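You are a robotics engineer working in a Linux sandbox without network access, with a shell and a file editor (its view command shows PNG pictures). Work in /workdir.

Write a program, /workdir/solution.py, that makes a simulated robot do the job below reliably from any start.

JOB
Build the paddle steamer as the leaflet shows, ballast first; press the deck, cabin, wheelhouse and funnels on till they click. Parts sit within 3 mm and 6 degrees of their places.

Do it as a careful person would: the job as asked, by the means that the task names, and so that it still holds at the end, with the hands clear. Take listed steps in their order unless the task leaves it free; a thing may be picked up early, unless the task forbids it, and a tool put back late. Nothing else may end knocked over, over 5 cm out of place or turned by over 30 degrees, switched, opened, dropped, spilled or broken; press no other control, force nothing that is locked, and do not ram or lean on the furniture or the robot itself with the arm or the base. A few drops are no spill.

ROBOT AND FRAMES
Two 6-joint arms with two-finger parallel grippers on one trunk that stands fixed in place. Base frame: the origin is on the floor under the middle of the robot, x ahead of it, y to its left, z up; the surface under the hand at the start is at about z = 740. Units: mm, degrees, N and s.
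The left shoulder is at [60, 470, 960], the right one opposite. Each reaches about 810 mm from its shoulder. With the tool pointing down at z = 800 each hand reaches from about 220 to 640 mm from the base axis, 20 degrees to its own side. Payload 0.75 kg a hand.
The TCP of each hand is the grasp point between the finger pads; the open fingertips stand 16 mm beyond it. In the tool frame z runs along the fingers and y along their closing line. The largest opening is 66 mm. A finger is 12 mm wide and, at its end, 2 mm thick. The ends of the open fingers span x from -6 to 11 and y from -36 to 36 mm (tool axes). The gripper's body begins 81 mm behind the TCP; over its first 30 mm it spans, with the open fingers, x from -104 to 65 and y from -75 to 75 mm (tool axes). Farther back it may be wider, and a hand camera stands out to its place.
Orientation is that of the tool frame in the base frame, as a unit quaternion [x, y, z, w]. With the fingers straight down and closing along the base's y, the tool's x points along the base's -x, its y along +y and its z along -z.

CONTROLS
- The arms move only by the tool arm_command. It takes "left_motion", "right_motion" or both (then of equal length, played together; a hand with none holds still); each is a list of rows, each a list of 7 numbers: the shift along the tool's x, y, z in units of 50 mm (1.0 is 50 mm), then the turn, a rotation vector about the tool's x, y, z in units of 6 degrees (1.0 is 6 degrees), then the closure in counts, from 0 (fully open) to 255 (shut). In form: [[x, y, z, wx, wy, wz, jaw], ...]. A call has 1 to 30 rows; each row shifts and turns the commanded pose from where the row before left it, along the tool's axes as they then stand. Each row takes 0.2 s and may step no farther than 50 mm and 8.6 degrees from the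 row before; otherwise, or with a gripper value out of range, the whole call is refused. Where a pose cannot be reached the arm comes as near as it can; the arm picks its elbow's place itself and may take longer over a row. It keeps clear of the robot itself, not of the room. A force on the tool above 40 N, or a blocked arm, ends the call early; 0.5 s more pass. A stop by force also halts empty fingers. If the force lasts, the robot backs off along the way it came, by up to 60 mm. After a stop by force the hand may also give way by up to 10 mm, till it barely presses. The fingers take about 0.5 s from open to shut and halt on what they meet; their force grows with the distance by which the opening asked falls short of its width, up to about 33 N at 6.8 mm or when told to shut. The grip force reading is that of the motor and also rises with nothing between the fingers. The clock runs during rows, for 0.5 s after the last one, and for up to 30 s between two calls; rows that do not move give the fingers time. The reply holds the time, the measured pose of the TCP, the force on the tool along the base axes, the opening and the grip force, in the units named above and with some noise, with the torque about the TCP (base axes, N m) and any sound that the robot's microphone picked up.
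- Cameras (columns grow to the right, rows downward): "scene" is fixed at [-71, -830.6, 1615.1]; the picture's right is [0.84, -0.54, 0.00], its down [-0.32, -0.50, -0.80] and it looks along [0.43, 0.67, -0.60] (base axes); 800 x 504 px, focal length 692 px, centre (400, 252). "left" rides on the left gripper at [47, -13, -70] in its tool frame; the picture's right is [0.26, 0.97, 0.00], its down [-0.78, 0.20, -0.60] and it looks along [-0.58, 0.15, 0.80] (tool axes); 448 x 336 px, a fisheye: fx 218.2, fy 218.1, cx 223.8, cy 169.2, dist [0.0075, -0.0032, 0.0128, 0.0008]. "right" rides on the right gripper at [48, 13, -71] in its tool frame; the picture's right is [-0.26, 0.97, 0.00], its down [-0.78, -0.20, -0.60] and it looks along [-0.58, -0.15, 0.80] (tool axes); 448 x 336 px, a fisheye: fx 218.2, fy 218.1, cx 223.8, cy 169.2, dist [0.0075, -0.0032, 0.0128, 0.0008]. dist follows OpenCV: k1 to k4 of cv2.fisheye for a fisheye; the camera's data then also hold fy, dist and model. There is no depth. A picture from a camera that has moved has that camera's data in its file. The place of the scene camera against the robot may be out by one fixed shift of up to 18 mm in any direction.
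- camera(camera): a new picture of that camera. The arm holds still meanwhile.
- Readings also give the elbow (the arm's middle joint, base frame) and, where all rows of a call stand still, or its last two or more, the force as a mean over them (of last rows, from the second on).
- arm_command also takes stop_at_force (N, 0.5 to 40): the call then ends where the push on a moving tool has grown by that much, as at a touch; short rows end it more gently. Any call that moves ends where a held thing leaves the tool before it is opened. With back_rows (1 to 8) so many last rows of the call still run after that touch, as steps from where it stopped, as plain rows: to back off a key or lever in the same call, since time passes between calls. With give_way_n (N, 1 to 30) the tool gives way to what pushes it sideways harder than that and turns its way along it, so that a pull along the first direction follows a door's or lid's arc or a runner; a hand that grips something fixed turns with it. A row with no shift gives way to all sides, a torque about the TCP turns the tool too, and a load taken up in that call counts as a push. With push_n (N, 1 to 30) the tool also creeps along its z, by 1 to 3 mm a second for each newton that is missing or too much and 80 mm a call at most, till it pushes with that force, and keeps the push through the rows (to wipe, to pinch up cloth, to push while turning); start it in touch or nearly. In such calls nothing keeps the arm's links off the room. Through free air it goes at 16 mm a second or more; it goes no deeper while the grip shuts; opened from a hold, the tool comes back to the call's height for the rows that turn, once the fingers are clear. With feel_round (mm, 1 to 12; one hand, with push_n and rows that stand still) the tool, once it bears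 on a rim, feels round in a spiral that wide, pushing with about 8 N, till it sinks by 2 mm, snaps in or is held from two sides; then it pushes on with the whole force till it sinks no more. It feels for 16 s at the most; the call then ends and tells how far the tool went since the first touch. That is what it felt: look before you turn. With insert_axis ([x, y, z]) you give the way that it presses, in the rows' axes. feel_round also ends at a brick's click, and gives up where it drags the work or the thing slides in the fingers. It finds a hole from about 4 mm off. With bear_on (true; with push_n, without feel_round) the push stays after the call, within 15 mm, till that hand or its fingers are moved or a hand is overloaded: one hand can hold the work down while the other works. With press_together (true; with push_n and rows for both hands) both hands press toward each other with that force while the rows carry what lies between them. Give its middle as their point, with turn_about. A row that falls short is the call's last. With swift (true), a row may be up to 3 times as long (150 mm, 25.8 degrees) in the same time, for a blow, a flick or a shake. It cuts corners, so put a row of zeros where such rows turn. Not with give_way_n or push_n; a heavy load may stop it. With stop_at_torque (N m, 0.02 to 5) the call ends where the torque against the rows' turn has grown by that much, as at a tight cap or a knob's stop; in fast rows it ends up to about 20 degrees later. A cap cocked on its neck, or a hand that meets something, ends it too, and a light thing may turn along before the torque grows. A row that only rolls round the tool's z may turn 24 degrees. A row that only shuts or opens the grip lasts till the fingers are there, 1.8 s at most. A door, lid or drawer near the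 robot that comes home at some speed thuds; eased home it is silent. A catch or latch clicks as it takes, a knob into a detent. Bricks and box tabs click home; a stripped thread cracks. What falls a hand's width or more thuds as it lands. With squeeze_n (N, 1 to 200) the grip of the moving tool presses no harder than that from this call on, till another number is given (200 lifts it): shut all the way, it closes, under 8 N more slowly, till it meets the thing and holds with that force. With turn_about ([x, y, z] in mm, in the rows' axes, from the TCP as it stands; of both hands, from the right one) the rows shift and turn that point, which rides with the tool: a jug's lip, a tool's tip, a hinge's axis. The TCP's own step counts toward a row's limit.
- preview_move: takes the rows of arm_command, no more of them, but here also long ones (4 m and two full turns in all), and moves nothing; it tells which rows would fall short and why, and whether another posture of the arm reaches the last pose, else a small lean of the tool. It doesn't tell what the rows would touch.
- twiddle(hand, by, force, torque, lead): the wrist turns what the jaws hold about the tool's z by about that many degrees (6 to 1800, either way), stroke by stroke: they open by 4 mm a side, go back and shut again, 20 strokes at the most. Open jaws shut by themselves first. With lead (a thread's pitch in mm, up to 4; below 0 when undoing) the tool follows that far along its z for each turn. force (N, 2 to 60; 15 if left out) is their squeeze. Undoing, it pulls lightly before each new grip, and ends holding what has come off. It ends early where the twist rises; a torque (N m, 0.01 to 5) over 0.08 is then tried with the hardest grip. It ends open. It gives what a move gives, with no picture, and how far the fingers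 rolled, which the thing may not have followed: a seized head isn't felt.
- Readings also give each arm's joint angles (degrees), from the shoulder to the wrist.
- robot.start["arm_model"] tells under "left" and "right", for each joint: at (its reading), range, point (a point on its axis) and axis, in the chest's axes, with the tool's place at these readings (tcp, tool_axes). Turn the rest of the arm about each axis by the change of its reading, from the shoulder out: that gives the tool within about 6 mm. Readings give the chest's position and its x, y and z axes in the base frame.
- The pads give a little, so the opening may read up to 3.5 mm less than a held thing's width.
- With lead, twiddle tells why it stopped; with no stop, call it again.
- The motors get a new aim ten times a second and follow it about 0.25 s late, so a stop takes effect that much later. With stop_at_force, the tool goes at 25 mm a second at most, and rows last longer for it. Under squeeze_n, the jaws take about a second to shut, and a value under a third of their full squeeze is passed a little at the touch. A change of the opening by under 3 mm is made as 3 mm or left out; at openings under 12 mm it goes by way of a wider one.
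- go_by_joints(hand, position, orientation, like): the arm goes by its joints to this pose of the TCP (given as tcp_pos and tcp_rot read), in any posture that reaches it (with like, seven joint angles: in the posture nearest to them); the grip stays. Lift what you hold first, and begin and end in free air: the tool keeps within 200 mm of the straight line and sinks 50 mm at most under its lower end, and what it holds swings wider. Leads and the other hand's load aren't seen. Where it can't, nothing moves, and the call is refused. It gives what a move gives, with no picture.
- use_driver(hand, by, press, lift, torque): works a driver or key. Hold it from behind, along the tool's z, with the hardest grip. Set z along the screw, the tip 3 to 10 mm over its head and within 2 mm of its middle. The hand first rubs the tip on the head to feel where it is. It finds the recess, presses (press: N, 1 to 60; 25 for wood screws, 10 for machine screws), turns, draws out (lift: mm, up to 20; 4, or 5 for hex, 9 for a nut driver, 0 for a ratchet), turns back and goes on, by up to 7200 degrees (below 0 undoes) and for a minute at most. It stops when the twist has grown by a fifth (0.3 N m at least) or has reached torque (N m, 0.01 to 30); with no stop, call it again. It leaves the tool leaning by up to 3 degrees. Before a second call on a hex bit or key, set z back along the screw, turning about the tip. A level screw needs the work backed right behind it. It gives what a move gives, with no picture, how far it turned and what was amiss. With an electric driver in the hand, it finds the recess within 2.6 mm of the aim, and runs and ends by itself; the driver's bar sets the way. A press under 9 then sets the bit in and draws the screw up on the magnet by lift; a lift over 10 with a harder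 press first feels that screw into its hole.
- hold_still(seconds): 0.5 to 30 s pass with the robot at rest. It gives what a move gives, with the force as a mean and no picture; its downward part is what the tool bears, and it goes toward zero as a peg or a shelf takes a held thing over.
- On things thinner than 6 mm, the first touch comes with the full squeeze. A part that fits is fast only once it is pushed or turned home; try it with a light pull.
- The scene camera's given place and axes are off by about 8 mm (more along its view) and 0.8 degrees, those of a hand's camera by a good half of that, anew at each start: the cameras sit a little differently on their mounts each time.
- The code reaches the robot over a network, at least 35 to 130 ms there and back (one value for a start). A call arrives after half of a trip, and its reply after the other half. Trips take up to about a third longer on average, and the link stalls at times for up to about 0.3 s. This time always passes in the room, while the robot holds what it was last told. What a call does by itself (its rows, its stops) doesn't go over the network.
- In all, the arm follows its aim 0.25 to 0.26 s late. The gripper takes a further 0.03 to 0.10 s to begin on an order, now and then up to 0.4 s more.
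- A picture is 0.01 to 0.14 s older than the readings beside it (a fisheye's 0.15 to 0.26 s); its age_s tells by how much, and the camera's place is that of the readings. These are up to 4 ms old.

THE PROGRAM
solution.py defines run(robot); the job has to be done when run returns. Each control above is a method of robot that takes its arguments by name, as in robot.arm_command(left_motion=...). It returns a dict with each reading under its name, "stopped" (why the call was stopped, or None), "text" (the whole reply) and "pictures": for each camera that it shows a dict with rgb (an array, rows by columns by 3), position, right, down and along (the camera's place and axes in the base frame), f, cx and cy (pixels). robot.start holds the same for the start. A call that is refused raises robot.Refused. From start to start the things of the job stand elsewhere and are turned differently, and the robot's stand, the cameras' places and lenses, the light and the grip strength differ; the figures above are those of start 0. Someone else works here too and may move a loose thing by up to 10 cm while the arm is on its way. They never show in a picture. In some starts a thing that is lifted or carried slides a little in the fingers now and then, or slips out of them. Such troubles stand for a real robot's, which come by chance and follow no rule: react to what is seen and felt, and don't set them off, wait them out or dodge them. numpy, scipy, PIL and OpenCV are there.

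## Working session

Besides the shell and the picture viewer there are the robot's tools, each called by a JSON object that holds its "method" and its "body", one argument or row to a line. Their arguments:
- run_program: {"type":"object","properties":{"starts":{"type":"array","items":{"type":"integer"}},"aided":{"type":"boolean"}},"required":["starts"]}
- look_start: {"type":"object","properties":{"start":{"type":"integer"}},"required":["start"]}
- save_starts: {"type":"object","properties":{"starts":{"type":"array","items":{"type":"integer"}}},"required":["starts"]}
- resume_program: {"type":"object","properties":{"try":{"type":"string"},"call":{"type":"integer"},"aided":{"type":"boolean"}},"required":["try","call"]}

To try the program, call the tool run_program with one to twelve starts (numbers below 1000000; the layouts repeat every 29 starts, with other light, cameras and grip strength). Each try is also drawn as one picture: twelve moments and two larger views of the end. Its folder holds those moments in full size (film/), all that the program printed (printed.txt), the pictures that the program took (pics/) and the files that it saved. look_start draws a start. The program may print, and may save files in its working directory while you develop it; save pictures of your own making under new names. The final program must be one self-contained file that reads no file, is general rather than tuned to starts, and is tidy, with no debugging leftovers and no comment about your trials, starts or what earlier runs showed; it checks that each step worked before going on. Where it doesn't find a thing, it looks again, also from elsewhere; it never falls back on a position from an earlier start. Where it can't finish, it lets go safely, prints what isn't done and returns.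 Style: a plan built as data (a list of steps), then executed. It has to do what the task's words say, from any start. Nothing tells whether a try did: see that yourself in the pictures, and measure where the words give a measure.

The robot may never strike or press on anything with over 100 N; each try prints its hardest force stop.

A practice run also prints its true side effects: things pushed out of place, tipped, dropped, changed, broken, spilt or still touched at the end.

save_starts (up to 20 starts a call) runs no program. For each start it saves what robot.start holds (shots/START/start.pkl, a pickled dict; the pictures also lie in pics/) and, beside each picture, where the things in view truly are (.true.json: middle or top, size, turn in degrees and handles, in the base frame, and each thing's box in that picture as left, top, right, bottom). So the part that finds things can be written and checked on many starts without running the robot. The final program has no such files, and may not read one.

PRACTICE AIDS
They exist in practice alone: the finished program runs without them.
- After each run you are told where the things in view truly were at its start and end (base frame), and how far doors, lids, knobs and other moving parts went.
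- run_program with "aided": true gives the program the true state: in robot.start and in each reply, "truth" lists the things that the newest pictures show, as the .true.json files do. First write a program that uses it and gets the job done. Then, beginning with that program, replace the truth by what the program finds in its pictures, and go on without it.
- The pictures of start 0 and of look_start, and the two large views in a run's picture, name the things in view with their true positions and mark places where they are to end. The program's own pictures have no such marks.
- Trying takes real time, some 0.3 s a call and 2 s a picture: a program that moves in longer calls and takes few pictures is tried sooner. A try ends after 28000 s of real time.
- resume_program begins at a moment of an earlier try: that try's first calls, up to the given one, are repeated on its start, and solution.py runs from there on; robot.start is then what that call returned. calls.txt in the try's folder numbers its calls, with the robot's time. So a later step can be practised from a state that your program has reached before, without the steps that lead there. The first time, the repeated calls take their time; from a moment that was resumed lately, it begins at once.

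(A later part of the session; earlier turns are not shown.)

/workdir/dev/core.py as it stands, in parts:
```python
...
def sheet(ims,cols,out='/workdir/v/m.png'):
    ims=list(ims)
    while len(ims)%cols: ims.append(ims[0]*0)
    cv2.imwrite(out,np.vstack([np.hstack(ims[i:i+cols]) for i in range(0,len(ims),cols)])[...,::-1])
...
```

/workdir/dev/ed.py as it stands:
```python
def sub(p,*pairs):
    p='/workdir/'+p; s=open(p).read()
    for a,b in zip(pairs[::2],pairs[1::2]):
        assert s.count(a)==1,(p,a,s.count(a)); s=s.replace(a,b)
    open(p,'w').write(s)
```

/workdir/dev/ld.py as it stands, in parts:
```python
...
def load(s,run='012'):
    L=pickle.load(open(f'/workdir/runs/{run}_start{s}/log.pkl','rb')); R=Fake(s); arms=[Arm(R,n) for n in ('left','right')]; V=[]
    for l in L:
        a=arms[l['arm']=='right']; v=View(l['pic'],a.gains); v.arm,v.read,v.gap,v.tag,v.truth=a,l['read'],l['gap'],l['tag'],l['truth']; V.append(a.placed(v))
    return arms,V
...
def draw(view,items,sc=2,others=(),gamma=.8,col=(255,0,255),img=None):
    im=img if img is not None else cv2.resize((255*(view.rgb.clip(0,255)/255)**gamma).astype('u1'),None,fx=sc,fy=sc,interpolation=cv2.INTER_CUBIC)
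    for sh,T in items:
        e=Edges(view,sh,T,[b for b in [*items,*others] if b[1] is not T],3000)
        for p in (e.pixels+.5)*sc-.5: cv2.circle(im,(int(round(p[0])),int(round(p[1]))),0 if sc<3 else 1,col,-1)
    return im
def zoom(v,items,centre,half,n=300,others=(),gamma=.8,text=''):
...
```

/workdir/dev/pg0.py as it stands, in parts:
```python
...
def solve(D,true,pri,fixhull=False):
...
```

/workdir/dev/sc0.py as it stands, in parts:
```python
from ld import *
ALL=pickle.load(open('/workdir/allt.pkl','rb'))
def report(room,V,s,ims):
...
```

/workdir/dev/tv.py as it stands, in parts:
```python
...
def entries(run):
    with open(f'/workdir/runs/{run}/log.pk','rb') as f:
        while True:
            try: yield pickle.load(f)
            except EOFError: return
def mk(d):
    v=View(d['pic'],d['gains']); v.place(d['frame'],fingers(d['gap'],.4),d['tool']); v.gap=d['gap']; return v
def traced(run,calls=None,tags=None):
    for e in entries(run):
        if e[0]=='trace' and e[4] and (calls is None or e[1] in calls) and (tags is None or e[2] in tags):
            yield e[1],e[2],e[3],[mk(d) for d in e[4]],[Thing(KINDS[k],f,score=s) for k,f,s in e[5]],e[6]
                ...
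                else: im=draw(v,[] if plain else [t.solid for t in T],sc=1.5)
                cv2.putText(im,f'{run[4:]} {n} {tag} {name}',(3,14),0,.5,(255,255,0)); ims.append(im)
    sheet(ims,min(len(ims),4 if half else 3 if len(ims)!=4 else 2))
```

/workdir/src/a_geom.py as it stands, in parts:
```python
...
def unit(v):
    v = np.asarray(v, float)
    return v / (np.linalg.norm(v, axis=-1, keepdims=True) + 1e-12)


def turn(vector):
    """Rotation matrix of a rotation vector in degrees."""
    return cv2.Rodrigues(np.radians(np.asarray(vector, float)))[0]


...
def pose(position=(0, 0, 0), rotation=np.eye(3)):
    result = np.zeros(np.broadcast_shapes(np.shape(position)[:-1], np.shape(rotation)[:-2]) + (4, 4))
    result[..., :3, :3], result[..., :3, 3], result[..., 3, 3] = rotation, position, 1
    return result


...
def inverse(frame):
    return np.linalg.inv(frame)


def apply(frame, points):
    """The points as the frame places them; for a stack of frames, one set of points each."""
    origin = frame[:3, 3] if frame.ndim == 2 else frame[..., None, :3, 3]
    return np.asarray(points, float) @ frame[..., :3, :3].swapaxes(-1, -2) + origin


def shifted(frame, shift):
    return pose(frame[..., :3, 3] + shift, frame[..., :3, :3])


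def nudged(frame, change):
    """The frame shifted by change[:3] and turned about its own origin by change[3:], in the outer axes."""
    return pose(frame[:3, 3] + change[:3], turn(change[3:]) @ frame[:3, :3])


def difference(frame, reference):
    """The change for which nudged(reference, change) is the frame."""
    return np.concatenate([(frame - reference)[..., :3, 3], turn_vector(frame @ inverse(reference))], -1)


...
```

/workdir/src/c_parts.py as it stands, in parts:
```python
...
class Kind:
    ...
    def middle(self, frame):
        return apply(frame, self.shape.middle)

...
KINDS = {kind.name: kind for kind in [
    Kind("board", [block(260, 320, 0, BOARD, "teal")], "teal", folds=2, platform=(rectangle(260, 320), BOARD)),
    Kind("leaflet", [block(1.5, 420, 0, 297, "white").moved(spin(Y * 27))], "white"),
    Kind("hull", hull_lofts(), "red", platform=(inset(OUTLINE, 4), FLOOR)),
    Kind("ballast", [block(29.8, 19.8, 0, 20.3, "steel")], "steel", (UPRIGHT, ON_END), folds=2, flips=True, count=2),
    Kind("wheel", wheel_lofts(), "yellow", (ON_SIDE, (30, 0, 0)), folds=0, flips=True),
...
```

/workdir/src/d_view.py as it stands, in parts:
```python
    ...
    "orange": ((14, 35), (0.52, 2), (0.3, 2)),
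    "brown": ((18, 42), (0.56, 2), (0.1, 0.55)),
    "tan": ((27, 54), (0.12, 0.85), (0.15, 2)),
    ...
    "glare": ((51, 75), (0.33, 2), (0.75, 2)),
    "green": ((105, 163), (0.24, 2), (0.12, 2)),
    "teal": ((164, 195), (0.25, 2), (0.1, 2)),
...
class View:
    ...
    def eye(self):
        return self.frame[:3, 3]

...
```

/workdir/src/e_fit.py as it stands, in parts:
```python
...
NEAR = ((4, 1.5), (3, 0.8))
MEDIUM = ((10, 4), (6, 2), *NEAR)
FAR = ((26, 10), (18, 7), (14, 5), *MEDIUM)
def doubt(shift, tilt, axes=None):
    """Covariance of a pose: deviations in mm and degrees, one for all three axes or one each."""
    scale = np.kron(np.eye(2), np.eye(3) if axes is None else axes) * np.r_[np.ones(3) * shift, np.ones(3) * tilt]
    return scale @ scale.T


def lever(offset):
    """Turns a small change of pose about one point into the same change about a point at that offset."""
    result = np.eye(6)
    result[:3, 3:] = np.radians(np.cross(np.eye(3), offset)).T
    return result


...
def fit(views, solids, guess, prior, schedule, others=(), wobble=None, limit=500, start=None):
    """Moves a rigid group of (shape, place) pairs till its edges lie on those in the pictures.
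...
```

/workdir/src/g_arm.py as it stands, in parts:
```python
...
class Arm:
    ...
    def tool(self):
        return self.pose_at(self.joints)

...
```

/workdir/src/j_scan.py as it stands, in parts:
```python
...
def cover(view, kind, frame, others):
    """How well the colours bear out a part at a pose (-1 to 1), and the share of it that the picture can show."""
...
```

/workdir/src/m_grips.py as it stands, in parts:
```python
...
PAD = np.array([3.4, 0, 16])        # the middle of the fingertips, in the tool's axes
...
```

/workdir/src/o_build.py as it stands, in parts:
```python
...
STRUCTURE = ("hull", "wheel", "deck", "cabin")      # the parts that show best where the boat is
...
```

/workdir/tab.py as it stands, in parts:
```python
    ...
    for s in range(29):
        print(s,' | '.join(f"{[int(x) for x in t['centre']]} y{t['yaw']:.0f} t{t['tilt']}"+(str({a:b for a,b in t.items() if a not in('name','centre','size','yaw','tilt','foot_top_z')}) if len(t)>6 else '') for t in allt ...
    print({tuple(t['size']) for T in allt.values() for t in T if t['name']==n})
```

```bash
cd /workdir/dev; export OMP_NUM_THREADS=1 OPENBLAS_NUM_THREADS=1; cat > hs.py <<'E'
"""hs.py PREFIX.. : collects in-hand views with the nominal grip -> held.pkl"""
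from tv import *
out=[]
for run in sorted(os.listdir('/workdir/runs')):
    if not any(run.startswith(p) for p in sys.argv[1:]) or not os.path.exists(f'/workdir/runs/{run}/log.pk'): continue
    grip=None; held=None; gid=0; fresh=False
    for e in entries(run):
        if e[0]!='trace': continue
        if e[2]=='last': plumb=-e[4][0]['tool'][2,:3]
        if e[2]=='grip': fresh=True; gid+=1
        if e[2]=='held': held=e
        if e[2] in('aim','put') and held:
            d=e[4][0]; tool=d['tool']; name,frame,_=e[5][0]; k=held[6]
            if fresh:
                c=k['loose'] if k['q'][1]>k['q'][0]+.04 else k['firm']; guess=frame
                for _ in range(3):
                    ch=lever(guess[:3,3]-apply(tool,PAD))@np.kron(np.eye(2),tool[:3,:3])@c
                    guess=pose(frame[:3,3]-ch[:3],turn(-ch[3:])@frame[:3,:3])
                grip=inverse(tool)@guess
            if grip is not None: out.append(dict(run=run,n=e[1],gid=gid,kind=name,view=d,grip=grip,first=fresh,plumb=plumb,others=[(a,b) for a,b,_ in e[5][1:]]))
            fresh=False
pickle.dump(out,open('held.pkl','wb')); print(len(out))
E
python hs.py 014 016; python - <<'E'
from tv import *
H=pickle.load(open('held.pkl','rb')); ims=[]
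for kind,cnt in (('ballast',4),('barrel',4),('funnel',2),('funnel top',2)):
    L=[h for h in H if h['kind']==kind and h['first']]; L=[L[int(i)] for i in np.linspace(0,len(L)-1,cnt)]
    for h in L:
        v=mk(h['view']); T=h['view']['tool']@h['grip']; K=KINDS[kind]
        for it in ([],[(K.shape,T)]): ims.append(zoom(v,it,K.middle(T),22,290,text=f"{h['run'][2:]} {h['n']}"))
sheet(ims,6)
E
```

```text
333
```

View /workdir/v/m.png

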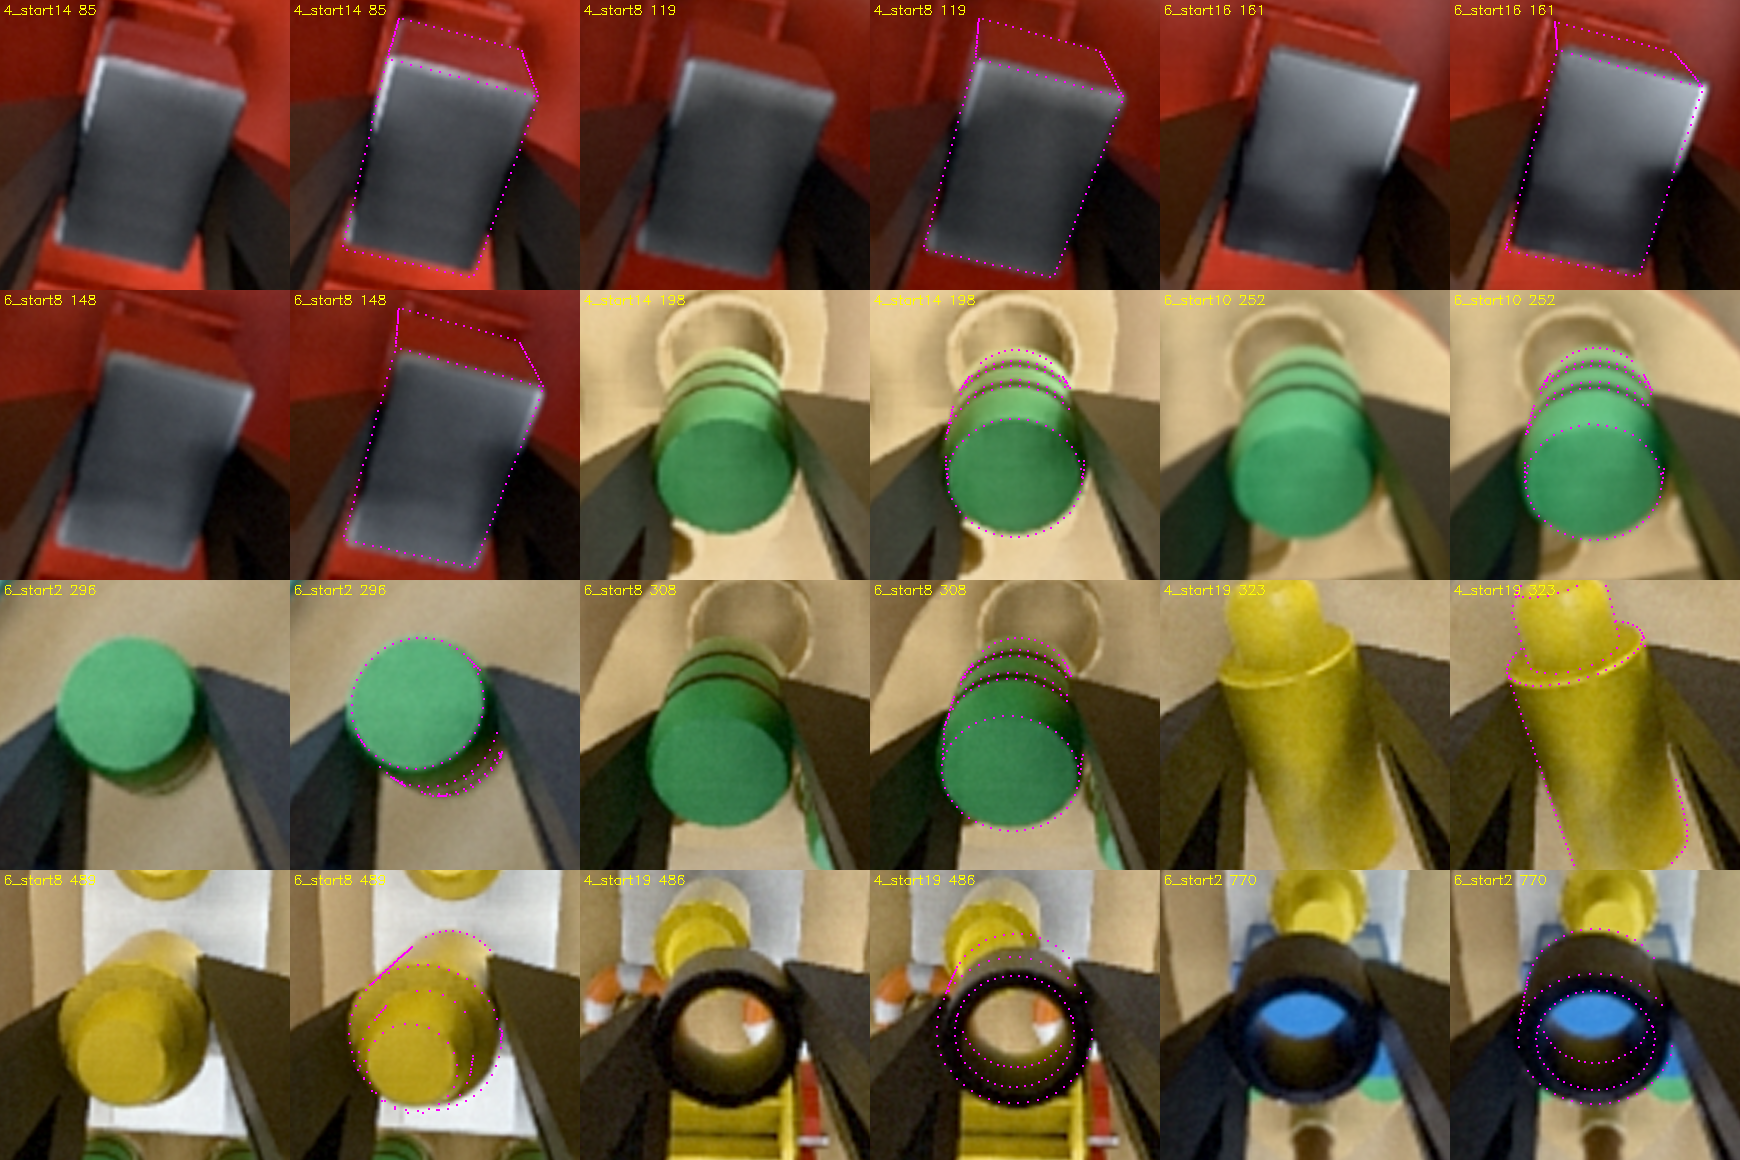

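```bash
cd /workdir/dev; export OMP_NUM_THREADS=1 OPENBLAS_NUM_THREADS=1; cat ed.py; python - <<'E'
from ed import sub
sub('/workdir/src/d_view.py','"brown": ((18, 42), (0.56, 2), (0.1, 0.55))','"brown": ((13, 52), (0.36, 2), (0.1, 0.5))')
sub('/workdir/src/d_view.py','"green": ((105, 163), (0.24, 2), (0.12, 2))','"green": ((80, 163), (0.22, 2), (0.12, 2))')
E
cat > h1.py <<'E'
from tv import *
H=pickle.load(open('held.pkl','rb'))
FIRM = doubt([0.6, 0.3, 0.6], [0.7, 1.2, 0.7])
def judge(view,kind,guess,prior,schedule,others,start=None):
    f=fit([view],[(kind.shape,pose())],guess,prior,schedule,others,start=start)
    return f,f.quality+cover(view,kind,f.frame,others)[0]
R=[]
for h in H:
    if len(sys.argv)>1 and h['kind'] not in sys.argv[1:]: continue
    v=mk(h['view']); tool=h['view']['tool']; K=KINDS[h['kind']]; guess=tool@h['grip']; others=[(KINDS[a].shape,b) for a,b in h['others']]
    change=lever(guess[:3,3]-apply(tool,PAD))@np.kron(np.eye(2),tool[:3,:3])
    ways=np.array([h['plumb'],-tool[2,:3]])*[1,0,1]; down=unit(ways.sum(0))
    S=doubt([1,.4,1],[2.5,4,2]); S[:3,:3]+=12*ways.T@ways
    f0,s0=judge(v,K,guess,change@FIRM@change.T,NEAR,others)
    c=[judge(v,K,guess,change@S@change.T,MEDIUM,others,shifted(guess,tool[:3,:3]@down*d)) for d in (0,5,10)]
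    f1,s1=max(c,key=lambda a:a[1])
    R.append((h['run'],h['n'],h['kind'],h['first'],f0.quality,s0,f1.quality,s1,np.linalg.solve(change,difference(f0.frame,guess)),np.linalg.solve(change,difference(f1.frame,guess))))
pickle.dump(R,open('h1.pkl','wb'))
for r in R:
    if r[7]>r[5]+.08: print(r[0],r[1],r[2],int(r[3]),np.array(r[4:8]),r[9].round(1))
for name in KINDS:
    a=[r for r in R if r[2]==name]
    if a: print(name,len(a),'best',np.percentile([max(r[5],r[7]) for r in a],[0,10,50]),'firm',np.median([r[8] for r in a],0),'loose',np.median([r[9] for r in a],0))
E
time python h1.py
```

```text
def sub(p,*pairs):
    p='/workdir/'+p; s=open(p).read()
    for a,b in zip(pairs[::2],pairs[1::2]):
        assert s.count(a)==1,(p,a,s.count(a)); s=s.replace(a,b)
    open(p,'w').write(s)
014_start14 63 hull 1 [0.48 1.43 0.73 1.69] [ 0.1 -0.1  0.8  2.9 -0.3  1.3]
014_start19 60 hull 1 [0.42 1.37 0.91 1.88] [-0.4  1.1  0.2 -6.7 -0.5  1.6]
014_start19 340 funnel 1 [0.6  1.48 0.67 1.56] [-0.7 -0.2  2.6 -0.2  0.3  0.1]
014_start19 520 funnel top 1 [0.37 0.78 0.44 0.88] [-0.6 -0.1  0.5  1.  -6.2 -0. ]
014_start2 60 hull 1 [0.22 1.14 0.45 1.4 ] [-0.2  0.1  1.2 -4.9 -1.7  0.2]
014_start8 63 hull 1 [0.25 1.15 0.75 1.71] [-0.5  0.2  0.9 -5.5 -0.2 -1.1]
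014_start8 161 deck 1 [0.34 1.05 0.46 1.17] [ 1.5 -0.3  2.8  2.6  0.6  2.7]
016_start10 87 hull 1 [0.63 1.6  0.73 1.69] [ 0.7  0.2  2.6  1.2 -0.4  0.4]
016_start14 149 ballast 0 [0.3  1.12 0.41 1.27] [-1.2 -0.2 -0.4  0.4 -2.4  0. ]
016_start14 463 funnel 1 [0.54 1.44 0.63 1.55] [-0.4 -0.3  2.6 -0.6  1.2 -0.1]
016_start16 87 hull 1 [0.38 1.31 0.85 1.84] [-0.6 -0.7  2.2  4.   0.1 -0.3]
016_start2 87 hull 1 [0.27 1.22 0.46 1.42] [-1.1  0.2  0.4 -3.4 -2.4  0.1]
016_start2 181 wheel 1 [0.24 1.08 0.64 1.59] [-0.1  0.3  8.7 -1.1 -0.1 -0.4]
016_start2 187 wheel 0 [0.24 1.08 0.66 1.6 ] [-0.1  0.3  8.5 -1.  -0.3 -0.3]
016_start2 267 barrel 1 [0.12 0.53 0.38 0.91] [ 1.5 -0.1  2.1  0.  -0.2 -0.3]
016_start2 532 funnel 1 [0.44 1.28 0.63 1.5 ] [-1.6 -0.2  3.3 -0.5 -2.5 -0.1]
016_start2 630 funnel 0 [0.37 1.23 0.44 1.32] [-1.8 -0.2  0.1  0.5 -0.4 -0.1]
016_start3 83 hull 1 [0.3  1.25 0.62 1.59] [-0.2 -0.2  1.   3.9 -0.3  0.1]
016_start3 109 ballast 1 [0.19 0.54 0.35 0.72] [-0.8  0.   3.2 -0.3 -2.3 -0.3]
016_start3 115 ballast 0 [0.22 0.6  0.42 0.8 ] [-0.8  0.   3.1 -0.  -2.  -0.4]
016_start3 124 ballast 0 [0.21 0.5  0.33 0.63] [-0.6 -0.1  3.   0.4 -1.3 -0.5]
016_start3 133 ballast 0 [0.24 0.59 0.39 0.76] [-0.8  0.   3.2 -0.1 -1.6 -0.3]
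016_start3 139 ballast 0 [0.23 0.53 0.41 0.72] [-0.8  0.1  3.2 -0.1 -1.5 -0.3]
016_start3 436 cabin 1 [0.38 1.3  0.75 1.71] [ 0.3  0.1  4.9 -0.6  0.3 -0.2]
016_start3 442 cabin 0 [0.38 1.3  0.76 1.72] [ 0.3  0.1  5.  -0.6  0.4 -0.1]
016_start8 90 hull 1 [0.59 1.56 0.73 1.69] [-0.   0.1 -0.6 -3.2 -0.2 -0.8]
hull 10 best [1.4  1.42 1.69] firm [ 0.07 -0.1   0.63  0.09 -0.36  0.16] loose [-0.17  0.13  0.83 -1.02 -0.3   0.15]
ballast 47 best [0.36 0.54 0.9 ] firm [ 0.06 -0.04  0.05  0.07 -0.44 -0.07] loose [-0.1  -0.01  0.19  0.42 -0.98 -0.11]
wheel 18 best [1.52 1.53 1.56] firm [-0.13  0.21 -0.22  0.06 -0.03  0.2 ] loose [-0.03  0.23 -0.12 -0.04 -0.48  0.07]
deck 30 best [1.04 1.11 1.16] firm [ 0.03  0.15 -0.14 -0.08 -0.1  -0.01] loose [ 0.03  0.16 -0.15 -0.08 -0.1  -0.02]
barrel 61 best [0.6  1.   1.21] firm [ 0.16 -0.02  0.38 -0.08  0.05 -0.  ] loose [-0.16 -0.08  0.98 -0.37  0.32 -0.  ]
lifebuoy 71 best [1.09 1.18 1.29] firm [-0.48  0.08  0.07  0.04 -0.31  0.01] loose [-0.67  0.01  0.65  0.37 -1.98  0.04]
cabin 13 best [1.31 1.38 1.69] firm [ 0.01  0.03  0.05 -0.16 -0.27 -0.07] loose [ 0.03  0.05  0.05 -0.21 -0.05 -0.09]
funnel 42 best [0.75 1.01 1.42] firm [-0.13 -0.09  0.36 -0.02 -0.23  0.  ] loose [-0.34 -0.16  0.74 -0.09 -0.03 -0.01]
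wheelhouse 16 best [1.37 1.39 1.48] firm [ 0.06  0.12  0.07  0.02 -0.56  0.06] loose [ 0.17  0.12  0.11 -0.02 -0.62  0.08]
mast 4 best [0.95 1.01 1.22] firm [ 0.4  -0.07 -0.34  0.47  0.24  0.02] loose [ 0.91 -0.04 -1.17  0.72 -0.72  0.03]
funnel top 14 best [0.77 0.86 0.99] firm [-0.27 -0.15  0.16 -0.09  0.12 -0.01] loose [-0.76 -0.07  0.67 -0.28 -0.54 -0.01]
pennant 7 best [0.   0.71 1.24] firm [-0.    0.12  0.14 -0.    0.24 -0.05] loose [0.02 0.12 0.67 0.21 0.12 0.  ]Traceback (most recent call last):
  File "<stdin>", line 2, in <module>
  File "/workdir/dev/ed.py", line 2, in sub
    p='/workdir/'+p; s=open(p).read()
                       ~~~~^^^
FileNotFoundError: [Errno 2] No such file or directory: '/workdir//workdir/src/d_view.py'

real	0m27.317s
user	0m26.721s
sys	0m0.645s
```

```bash
cd /workdir/dev; export OMP_NUM_THREADS=1 OPENBLAS_NUM_THREADS=1; python - <<'E'
from ed import sub
sub('src/d_view.py','"brown": ((18, 42), (0.56, 2), (0.1, 0.55))','"brown": ((13, 52), (0.36, 2), (0.1, 0.5))')
sub('src/d_view.py','"green": ((105, 163), (0.24, 2), (0.12, 2))','"green": ((80, 163), (0.22, 2), (0.12, 2))')
from tv import *
T=pickle.load(open('/workdir/allt.pkl','rb'))
for s in (12,16,23,27,8,15,25,1,2):
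    for t in T[s]:
        if 'ballast' in t['name']: print(s,{k:v for k,v in t.items() if k not in('name','box')})
ims=[]
for n,tag,name,V,TT,k in traced('016_start16',None,['find','last','check']):
    if 'ballast' not in name: continue
    for v in V:
        t=min([t for t in TT if t.kind.name=='ballast'],key=lambda t:np.linalg.norm(t.middle-v.eye)); ims.append(zoom(v,[],t.middle,26,400,text=f'{n} {tag}'))
sheet(ims,4)
last=None
for e in entries('016_start16'):
    if e[0]=='call' and e[1]<200 and e[4].get('truth'):
        b=[(t['centre'],t['tilt'],t['yaw'],t['foot_top_z']) for t in e[4]['truth'] if 'ballast' in t['name']]
        if b!=last and e[1]>90: print(e[1],b)
        last=b
E
grep "grip ballast" ../runs/016_start*/trace.txt | cut -c1-80
```

```text
12 {'centre': [494.0, 423.0, 750.0], 'size': [30.0, 20.0, 21.0], 'yaw': 156.0, 'tilt': 90, 'foot_top_z': [740.0, 760.0]}
12 {'centre': [510.0, 170.0, 758.0], 'size': [30.0, 20.0, 21.0], 'yaw': -90.0, 'tilt': 0, 'foot_top_z': [748.0, 769.0]}
16 {'centre': [521.0, 113.0, 750.0], 'size': [30.0, 20.0, 21.0], 'yaw': -151.0, 'tilt': 90, 'foot_top_z': [740.0, 760.0]}
16 {'centre': [555.0, 172.0, 758.0], 'size': [30.0, 20.0, 21.0], 'yaw': -2.0, 'tilt': 0, 'foot_top_z': [748.0, 769.0]}
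23 {'centre': [557.0, 332.0, 758.0], 'size': [30.0, 20.0, 21.0], 'yaw': -149.0, 'tilt': 0, 'foot_top_z': [748.0, 769.0]}
23 {'centre': [534.0, 263.0, 750.0], 'size': [30.0, 20.0, 21.0], 'yaw': -170.0, 'tilt': 90, 'foot_top_z': [740.0, 760.0]}
27 {'centre': [484.0, 422.0, 750.0], 'size': [30.0, 20.0, 21.0], 'yaw': -28.0, 'tilt': 90, 'foot_top_z': [740.0, 760.0]}
27 {'centre': [501.0, 156.0, 758.0], 'size': [30.0, 20.0, 21.0], 'yaw': -154.0, 'tilt': 0, 'foot_top_z': [748.0, 769.0]}
8 {'centre': [494.0, 348.0, 758.0], 'size': [30.0, 20.0, 21.0], 'yaw': -7.0, 'tilt': 0, 'foot_top_z': [748.0, 769.0]}
8 {'centre': [491.0, 298.0, 756.0], 'size': [30.0, 20.0, 21.0], 'yaw': 39.0, 'tilt': 22, 'foot_top_z': [739.0, 772.0]}
15 {'centre': [598.0, 198.0, 758.0], 'size': [30.0, 20.0, 21.0], 'yaw': -157.0, 'tilt': 0, 'foot_top_z': [748.0, 769.0]}
15 {'centre': [493.0, 132.0, 755.0], 'size': [30.0, 20.0, 21.0], 'yaw': 48.0, 'tilt': 18, 'foot_top_z': [739.0, 770.0]}
25 {'centre': [540.0, 276.0, 758.0], 'size': [30.0, 20.0, 21.0], 'yaw': 137.0, 'tilt': 0, 'foot_top_z': [748.0, 769.0]}
25 {'centre': [518.0, 504.0, 756.0], 'size': [30.0, 20.0, 21.0], 'yaw': -54.0, 'tilt': 23, 'foot_top_z': [739.0, 773.0]}
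1 {'centre': [534.0, 275.0, 758.0], 'size': [30.0, 20.0, 21.0], 'yaw': -87.0, 'tilt': 0, 'foot_top_z': [748.0, 769.0]}
1 {'centre': [567.0, 194.0, 758.0], 'size': [30.0, 20.0, 21.0], 'yaw': 97.0, 'tilt': 0, 'foot_top_z': [748.0, 769.0]}
2 {'centre': [523.0, 294.0, 758.0], 'size': [30.0, 20.0, 21.0], 'yaw': -102.0, 'tilt': 0, 'foot_top_z': [748.0, 769.0]}
2 {'centre': [524.0, 231.0, 758.0], 'size': [30.0, 20.0, 21.0], 'yaw': -52.0, 'tilt': 0, 'foot_top_z': [748.0, 769.0]}
113 [([520.0, 113.0, 750.0], 90, -151.0, [740.0, 760.0]), ([555.0, 172.0, 758.0], 0, -2.0, [748.0, 769.0])]
114 [([521.0, 113.0, 777.0], 90, -150.0, [767.0, 787.0]), ([555.0, 172.0, 758.0], 0, -2.0, [748.0, 769.0])]
115 [([369.0, -7.0, 820.0], 100, 12.0, [807.0, 832.0]), ([555.0, 172.0, 758.0], 0, -2.0, [748.0, 769.0])]
116 [([280.0, -52.0, 782.0], 91, -91.0, [772.0, 793.0]), ([555.0, 172.0, 758.0], 0, -2.0, [748.0, 769.0])]
118 [([281.0, -53.0, 783.0], 90, -91.0, [772.0, 793.0]), ([555.0, 172.0, 758.0], 0, -2.0, [748.0, 769.0])]
119 [([279.0, -52.0, 764.0], 92, -91.0, [754.0, 775.0]), ([555.0, 172.0, 758.0], 0, -2.0, [748.0, 769.0])]
120 [([279.0, -53.0, 764.0], 92, -91.0, [754.0, 775.0]), ([555.0, 172.0, 758.0], 0, -2.0, [748.0, 769.0])]
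121 [([281.0, -54.0, 765.0], 91, -91.0, [754.0, 775.0]), ([555.0, 172.0, 758.0], 0, -2.0, [748.0, 769.0])]
122 [([280.0, -52.0, 763.0], 92, -91.0, [753.0, 774.0]), ([555.0, 172.0, 758.0], 0, -2.0, [748.0, 769.0])]
124 [([280.0, -54.0, 762.0], 91, -91.0, [752.0, 773.0]), ([555.0, 172.0, 758.0], 0, -2.0, [748.0, 769.0])]
125 [([280.0, -53.0, 762.0], 91, -91.0, [751.0, 772.0]), ([555.0, 172.0, 758.0], 0, -2.0, [748.0, 769.0])]
126 [([280.0, -53.0, 763.0], 91, -91.0, [753.0, 774.0]), ([555.0, 172.0, 758.0], 0, -2.0, [748.0, 769.0])]
127 [([280.0, -55.0, 760.0], 92, -91.0, [750.0, 771.0]), ([555.0, 172.0, 758.0], 0, -2.0, [748.0, 769.0])]
128 [([279.0, -53.0, 761.0], 92, -91.0, [751.0, 772.0]), ([555.0, 172.0, 758.0], 0, -2.0, [748.0, 769.0])]
129 [([280.0, -53.0, 763.0], 92, -91.0, [752.0, 773.0]), ([555.0, 172.0, 758.0], 0, -2.0, [748.0, 769.0])]
130 [([281.0, -53.0, 761.0], 91, -91.0, [751.0, 772.0]), ([555.0, 172.0, 758.0], 0, -2.0, [748.0, 769.0])]
131 [([280.0, -52.0, 763.0], 91, -91.0, [752.0, 773.0]), ([555.0, 172.0, 758.0], 0, -2.0, [748.0, 769.0])]
133 [([280.0, -51.0, 761.0], 91, -91.0, [751.0, 772.0]), ([555.0, 172.0, 758.0], 0, -2.0, [748.0, 769.0])]
134 [([281.0, -54.0, 762.0], 91, -91.0, [752.0, 773.0]), ([555.0, 172.0, 758.0], 0, -2.0, [748.0, 769.0])]
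135 [([280.0, -53.0, 762.0], 91, -91.0, [752.0, 773.0]), ([555.0, 172.0, 758.0], 0, -2.0, [748.0, 769.0])]
136 [([281.0, -54.0, 758.0], 92, -91.0, [748.0, 769.0]), ([555.0, 172.0, 758.0], 0, -2.0, [748.0, 769.0])]
137 [([281.0, -52.0, 760.0], 92, -91.0, [750.0, 770.0]), ([555.0, 172.0, 758.0], 0, -2.0, [748.0, 769.0])]
138 [([281.0, -53.0, 762.0], 92, -91.0, [751.0, 772.0]), ([555.0, 172.0, 758.0], 0, -2.0, [748.0, 769.0])]
139 [([281.0, -54.0, 764.0], 92, -91.0, [753.0, 774.0]), ([555.0, 172.0, 758.0], 0, -2.0, [748.0, 769.0])]
140 [([281.0, -53.0, 764.0], 92, -91.0, [753.0, 774.0]), ([555.0, 172.0, 758.0], 0, -2.0, [748.0, 769.0])]
142 [([281.0, -52.0, 755.0], 92, -91.0, [744.0, 765.0]), ([555.0, 172.0, 758.0], 0, -2.0, [748.0, 769.0])]
143 [([281.0, -53.0, 755.0], 92, -91.0, [745.0, 766.0]), ([555.0, 172.0, 758.0], 0, -2.0, [748.0, 769.0])]
144 [([281.0, -53.0, 754.0], 90, -91.0, [744.0, 764.0]), ([555.0, 172.0, 758.0], 0, -2.0, [748.0, 769.0])]
151 [([555.0, 172.0, 758.0], 0, -2.0, [748.0, 769.0])]
158 [([556.0, 172.0, 759.0], 0, -2.0, [748.0, 769.0])]
159 [([556.0, 171.0, 787.0], 1, -2.0, [777.0, 798.0])]
160 [([281.0, 24.0, 783.0], 0, 89.0, [773.0, 794.0])]
161 [([281.0, -53.0, 754.0], 90, -91.0, [744.0, 764.0]), ([281.0, 24.0, 783.0], 0, 89.0, [773.0, 794.0])]
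162 [([281.0, -53.0, 754.0], 90, -91.0, [744.0, 764.0]), ([281.0, 24.0, 784.0], 0, 89.0, [773.0, 794.0])]
163 [([281.0, -53.0, 754.0], 90, -91.0, [744.0, 764.0]), ([281.0, 21.0, 765.0], 1, 89.0, [754.0, 776.0])]
164 [([281.0, -53.0, 754.0], 90, -91.0, [744.0, 764.0]), ([281.0, 21.0, 765.0], 1, 89.0, [755.0, 776.0])]
165 [([281.0, -53.0, 754.0], 90, -91.0, [744.0, 764.0]), ([282.0, 19.0, 765.0], 2, 89.0, [754.0, 776.0])]
166 [([281.0, -53.0, 754.0], 90, -91.0, [744.0, 764.0]), ([281.0, 20.0, 765.0], 1, 89.0, [755.0, 776.0])]
168 [([280.0, -53.0, 754.0], 90, -91.0, [744.0, 764.0]), ([281.0, 20.0, 757.0], 1, 89.0, [747.0, 768.0])]
169 [([281.0, -53.0, 754.0], 90, -91.0, [744.0, 764.0]), ([281.0, 20.0, 755.0], 1, 89.0, [744.0, 766.0])]
170 [([281.0, -53.0, 754.0], 90, -91.0, [744.0, 764.0]), ([282.0, 20.0, 754.0], 0, 89.0, [744.0, 765.0])]
174 [([282.0, 20.0, 754.0], 0, 89.0, [744.0, 765.0])]
188 [([281.0, -53.0, 754.0], 90, -91.0, [744.0, 764.0]), ([282.0, 20.0, 754.0], 0, 89.0, [744.0, 765.0])]
../runs/016_start10/trace.txt:110 225s grip ballast gap[19.00] width[19.80] miss
../runs/016_start10/trace.txt:138 271s grip ballast gap[19.00] width[19.80] miss
../runs/016_start14/trace.txt:112 236s grip ballast gap[19.10] width[19.80] miss
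../runs/016_start14/trace.txt:139 284s grip ballast gap[19.10] width[19.80] miss
../runs/016_start16/trace.txt:113 240s grip ballast gap[29.20] width[29.80] miss
../runs/016_start16/trace.txt:158 310s grip ballast gap[19.20] width[19.80] miss
../runs/016_start2/trace.txt:111 233s grip ballast gap[19.10] width[19.80] miss[
../runs/016_start2/trace.txt:141 286s grip ballast gap[19.10] width[19.80] miss[
../runs/016_start3/trace.txt:105 214s grip ballast gap[19.20] width[19.80] miss[
../runs/016_start3/trace.txt:170 315s grip ballast gap[19.20] width[19.80] miss[
../runs/016_start8/trace.txt:116 264s grip ballast gap[19.20] width[19.80] miss[
../runs/016_start8/trace.txt:145 312s grip ballast gap[19.20] width[19.80] miss[
```

View /workdir/v/m.png

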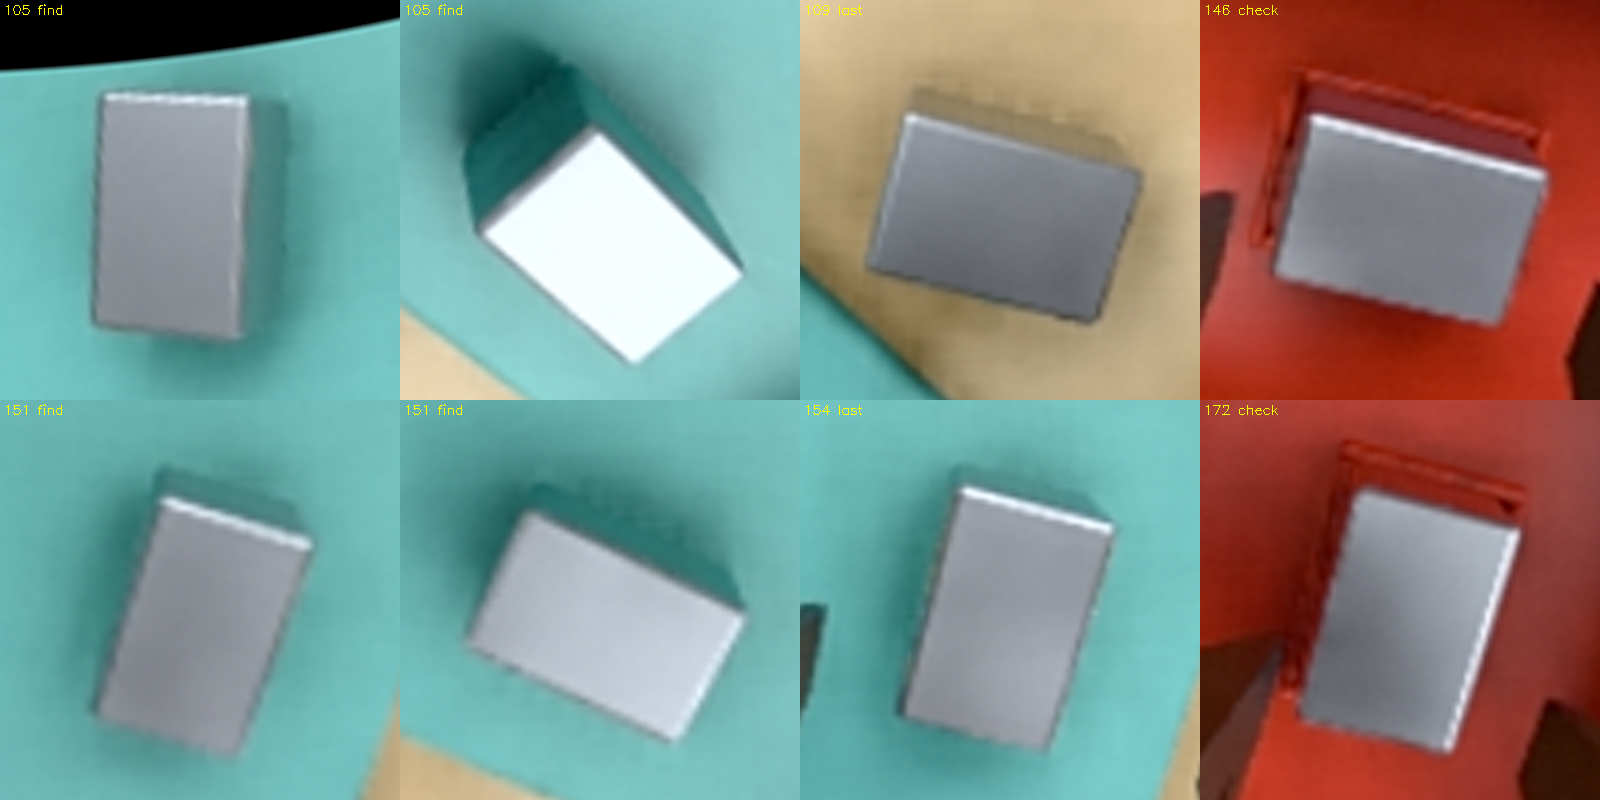

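```bash
cd /workdir/dev; export OMP_NUM_THREADS=1 OPENBLAS_NUM_THREADS=1; for s in 8 14 2 16 3 10; do sed -n '/== deck/,/== port barrel/p' ../runs/016_start$s/trace.txt | grep -E "boat|over|  in|s in|seat" | cut -c1-110; echo; done; python - <<'E'
from tv import *
ims=[]
for run in ('016_start8','016_start14','016_start3'):
    L=[x for x in traced(run,None,['aim']) if x[2]=='deck'][:2]
    for n,tag,name,V,T,k in L:
        im=draw(V[0],[t.solid for t in T],sc=1.25); cv2.putText(im,f'{run} {n}',(3,14),0,.5,(255,255,0)); ims.append(im)
sheet(ims[::2]+ims[1::2],3)
E
```

```text
227 465s boat hull q[0.00] length[0.00] moved[0.0 0.0 -0.5 0.4 0.8 -0.0] z[0.00]
233 472s boat hull q[0.00] length[0.00] moved[0.0 0.0 0.0 -0.0 0.0 0.0] z[0.00]
236 477s over  off[0.6 -0.3 9.4]
237 478s in  off[0.6 -0.8 6.6] want[2]
242 484s boat hull q[0.00] length[0.00] moved[0.0 0.0 0.0 0.0 0.0 0.0] z[0.00]
242 484s over  off[-0.1 -0.4 9.3]
243 486s in  off[0.8 -1.4 6.8] want[2]
246 489s boat hull q[0.00] length[0.00] moved[0.0 0.0 0.0 0.0 0.0 0.0] z[0.00]
246 489s over  off[-0.2 0.4 9.7]
247 492s in  off[0.6 -0.8 2.7] want[2]
248 493s seat  off[1.4 -1.5 2.1]
256 502s boat hull q[0.44] length[526.35] moved[1.5 -2.0 0.7 -0.5 -0.4 -0.2] z[0.66]

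221 436s boat hull q[0.00] length[0.00] moved[0.0 0.0 1.2 -0.1 1.3 0.0] z[0.00]
227 442s boat hull q[0.00] length[0.00] moved[0.0 0.0 0.0 0.0 -0.0 -0.0] z[0.00]
230 447s over  off[-0.2 0.1 9.2]
231 448s in  off[0.5 -0.9 3.8] want[2]
232 450s seat  off[0.3 -0.6 0.8]
241 459s boat hull q[0.43] length[534.37] moved[0.2 -1.1 -0.5 -0.2 -0.3 -0.3] z[-0.46]

232 465s boat hull q[0.67] length[106.09] moved[0.3 1.4 -0.5 0.3 -0.2 -0.2] z[0.19]
238 472s boat hull q[0.62] length[212.14] moved[0.1 0.3 -0.1 -0.0 -0.0 0.1] z[0.05]
238 472s over  off[-0.0 -0.3 9.4]
239 475s in  off[-0.6 0.6 3.2] want[2]
240 476s seat  off[-0.1 -0.0 3.0]
249 487s boat hull q[0.57] length[817.79] moved[-0.5 0.4 1.7 -0.3 0.2 0.1] z[1.77]

240 469s boat hull q[0.00] length[0.00] moved[0.0 0.0 0.3 0.1 0.1 -0.0] z[0.00]
244 473s boat hull q[0.00] length[0.00] moved[0.0 0.0 0.0 0.0 -0.0 -0.0] z[0.00]
244 473s over  off[-0.3 -0.0 9.5]
245 475s in  off[0.1 -0.3 3.5] want[2]
246 476s seat  off[0.2 -0.1 0.9]
255 485s boat hull q[0.41] length[528.00] moved[-0.1 0.6 -1.8 -0.2 -0.3 -0.1] z[-1.84]

250 479s boat hull q[0.00] length[0.00] moved[0.0 0.0 -0.3 0.3 0.4 -0.0] z[0.00]
256 486s boat hull q[0.00] length[0.00] moved[0.0 0.0 0.0 -0.0 0.0 0.0] z[0.00]
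259 491s over  off[-0.8 0.9 11.4]
260 493s in  off[-0.5 1.4 5.3] want[2]
265 498s boat hull q[0.00] length[0.00] moved[0.0 0.0 0.0 -0.0 -0.0 -0.0] z[0.00]
268 502s over  off[-0.9 0.0 9.9]
269 504s in  off[-0.5 0.3 2.1] want[2]
270 506s seat  off[0.5 -1.1 1.5]
279 515s boat hull q[0.46] length[521.67] moved[0.6 -0.9 0.3 -0.3 -0.5 -0.2] z[0.26]

217 437s boat hull q[0.64] length[96.94] moved[0.4 0.4 0.7 -0.1 -0.3 -0.1] z[-0.22]
223 444s boat hull q[0.65] length[199.32] moved[0.1 0.4 -0.2 -0.2 -0.0 0.2] z[-0.42]
223 444s over  off[-0.1 -0.2 11.2]
224 446s in  off[-0.4 0.1 2.6] want[2]
225 448s seat  off[0.5 -0.5 1.7]
234 457s boat hull q[0.70] length[797.04] moved[-0.0 0.0 -0.1 0.2 0.2 0.1] z[-0.50]
```

View /workdir/v/m.png

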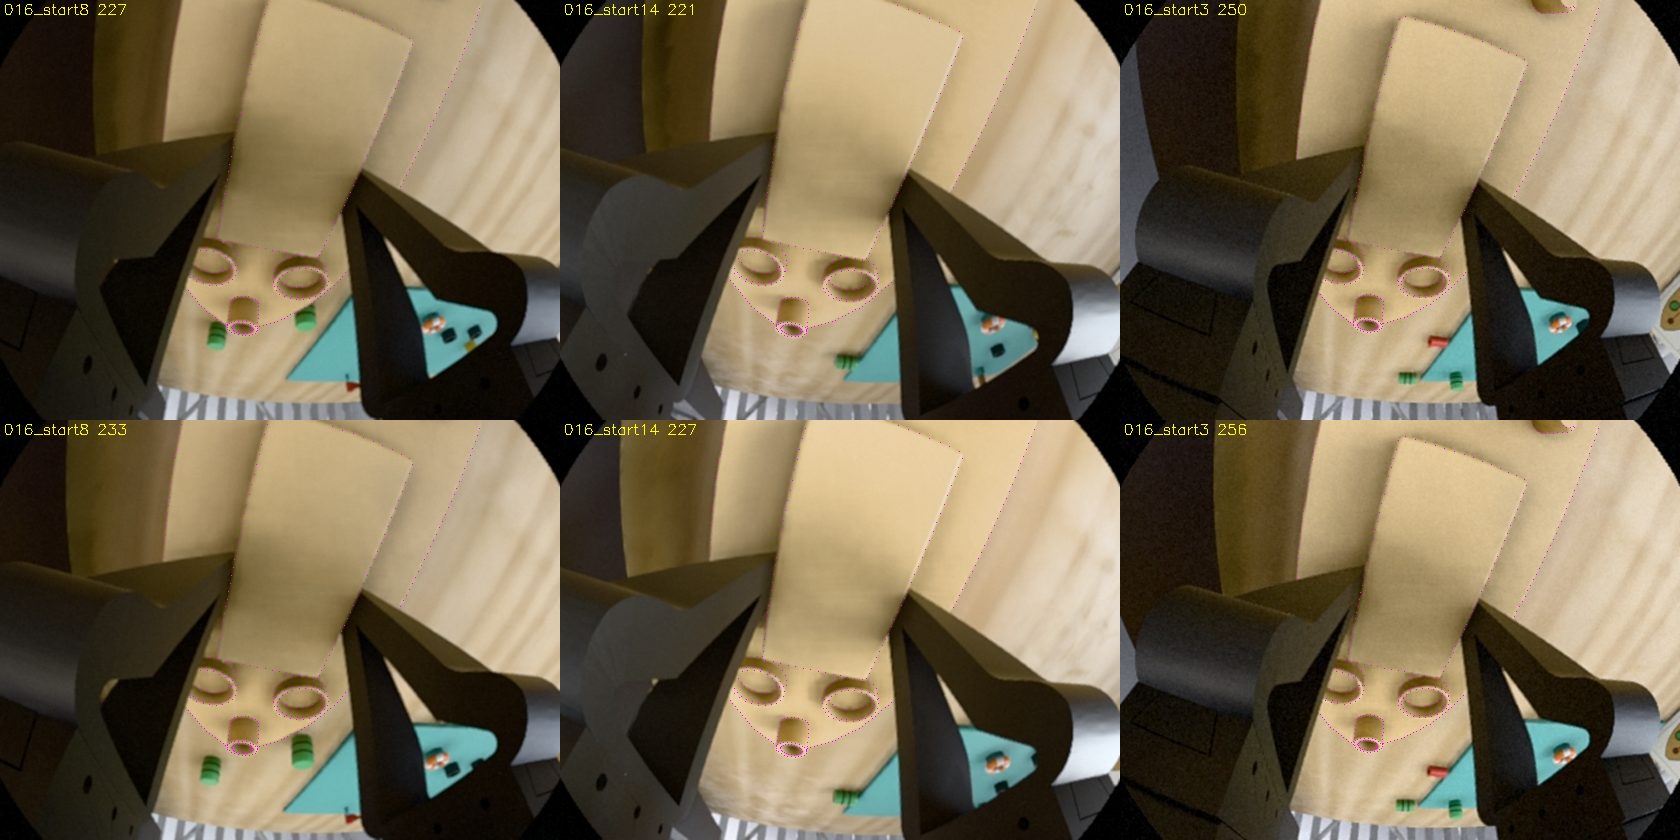

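```bash
cd /workdir/dev; export OMP_NUM_THREADS=1 OPENBLAS_NUM_THREADS=1; cat > b0.py <<'E'
from tv import *
from collections import defaultdict
rng=np.random.default_rng(0); D=defaultdict(list)
def sight(view,boat,held,guess):
    hull=boat[0]; places={t:inverse(hull.frame)@t.frame for t in boat}; main=[t for t in boat if t.kind.name in STRUCTURE]
    f=fit([view],[(t.kind.shape,places[t]) for t in main],guess,doubt([4,4,1.5],[.7,.7,2]),FAR[2:],[t.solid for t in held]+[(t.kind.shape,guess@places[t]) for t in boat if t not in main])
    return f
for run in ('016_start8','016_start14','016_start3','016_start2','016_start16','015_start19'):
    last=None
    for n,tag,name,V,T,k in traced(run,None,['aim']):
        if name==last: continue
        last=name; boat=T[1:]; h=boat[0].frame
        f=sight(V[0],boat,T[:1],h); row=[f.quality,f.length]
        for d in (8,14,25,60):
            g=nudged(h,np.r_[turn(Z*rng.uniform(0,360))@X*d,0,0,rng.normal()*d/8]); b=sight(V[0],boat,T[:1],g)
            e=np.linalg.norm(apply(b.frame,apply(inverse(h),T[0].frame[:3,3]))-T[0].frame[:3,3]); row+=[b.quality,e]
        D[T[0].kind.name].append(row)
for k,r in D.items():
    r=np.array(r); bad=np.concatenate([r[r[:,i+1]>2,i] for i in (2,4,6,8)])
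    print(k,len(r),'true',np.sort(r[:,0])[:4],'len',r[:,1].min().round(),'bad',np.sort(bad)[::-1][:5],'caught',[(r[:,i]<2).mean().round(1) for i in (3,5,7,9)])
E
time python b0.py
```

```text
ballast 10 true [0.64 0.65 0.7  0.72] len 373.0 bad [0.65 0.48 0.38 0.3  0.29] caught [np.float64(1.0), np.float64(0.1), np.float64(0.0), np.float64(0.0)]
wheel 5 true [0.62 0.67 0.71 0.72] len 334.0 bad [0.64 0.47 0.38 0.34 0.2 ] caught [np.float64(0.8), np.float64(0.4), np.float64(0.0), np.float64(0.0)]
deck 5 true [0. 0. 0. 0.] len 0.0 bad [0.63 0.35 0.25 0.07 0.04] caught [np.float64(0.0), np.float64(0.0), np.float64(0.0), np.float64(0.0)]
barrel 10 true [0.29 0.3  0.36 0.43] len 386.0 bad [0.2  0.19 0.17 0.16 0.14] caught [np.float64(1.0), np.float64(0.1), np.float64(0.0), np.float64(0.0)]
lifebuoy 10 true [0.31 0.36 0.38 0.38] len 557.0 bad [0.28 0.25 0.21 0.17 0.15] caught [np.float64(1.0), np.float64(0.1), np.float64(0.0), np.float64(0.0)]
cabin 5 true [0.24 0.27 0.42 0.43] len 213.0 bad [0.36 0.2  0.2  0.19 0.19] caught [np.float64(0.6), np.float64(0.0), np.float64(0.0), np.float64(0.0)]
funnel 10 true [0.4  0.42 0.44 0.44] len 528.0 bad [0.33 0.28 0.28 0.21 0.2 ] caught [np.float64(1.0), np.float64(0.1), np.float64(0.0), np.float64(0.0)]
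wheelhouse 5 true [0.38 0.42 0.43 0.45] len 713.0 bad [0.24 0.21 0.14 0.11 0.11] caught [np.float64(1.0), np.float64(0.2), np.float64(0.0), np.float64(0.0)]
mast 1 true [0.33] len 538.0 bad [0.07 0.04 0.03] caught [np.float64(1.0), np.float64(0.0), np.float64(0.0), np.float64(0.0)]
funnel top 2 true [0.43 0.43] len 558.0 bad [0.32 0.22 0.17 0.15 0.1 ] caught [np.float64(1.0), np.float64(0.0), np.float64(0.0), np.float64(0.0)]
pennant 1 true [0.3] len 277.0 bad [0.07 0.05 0.04] caught [np.float64(1.0), np.float64(0.0), np.float64(0.0), np.float64(0.0)]
real	0m21.386s
user	0m20.728s
sys	0m0.410s
```

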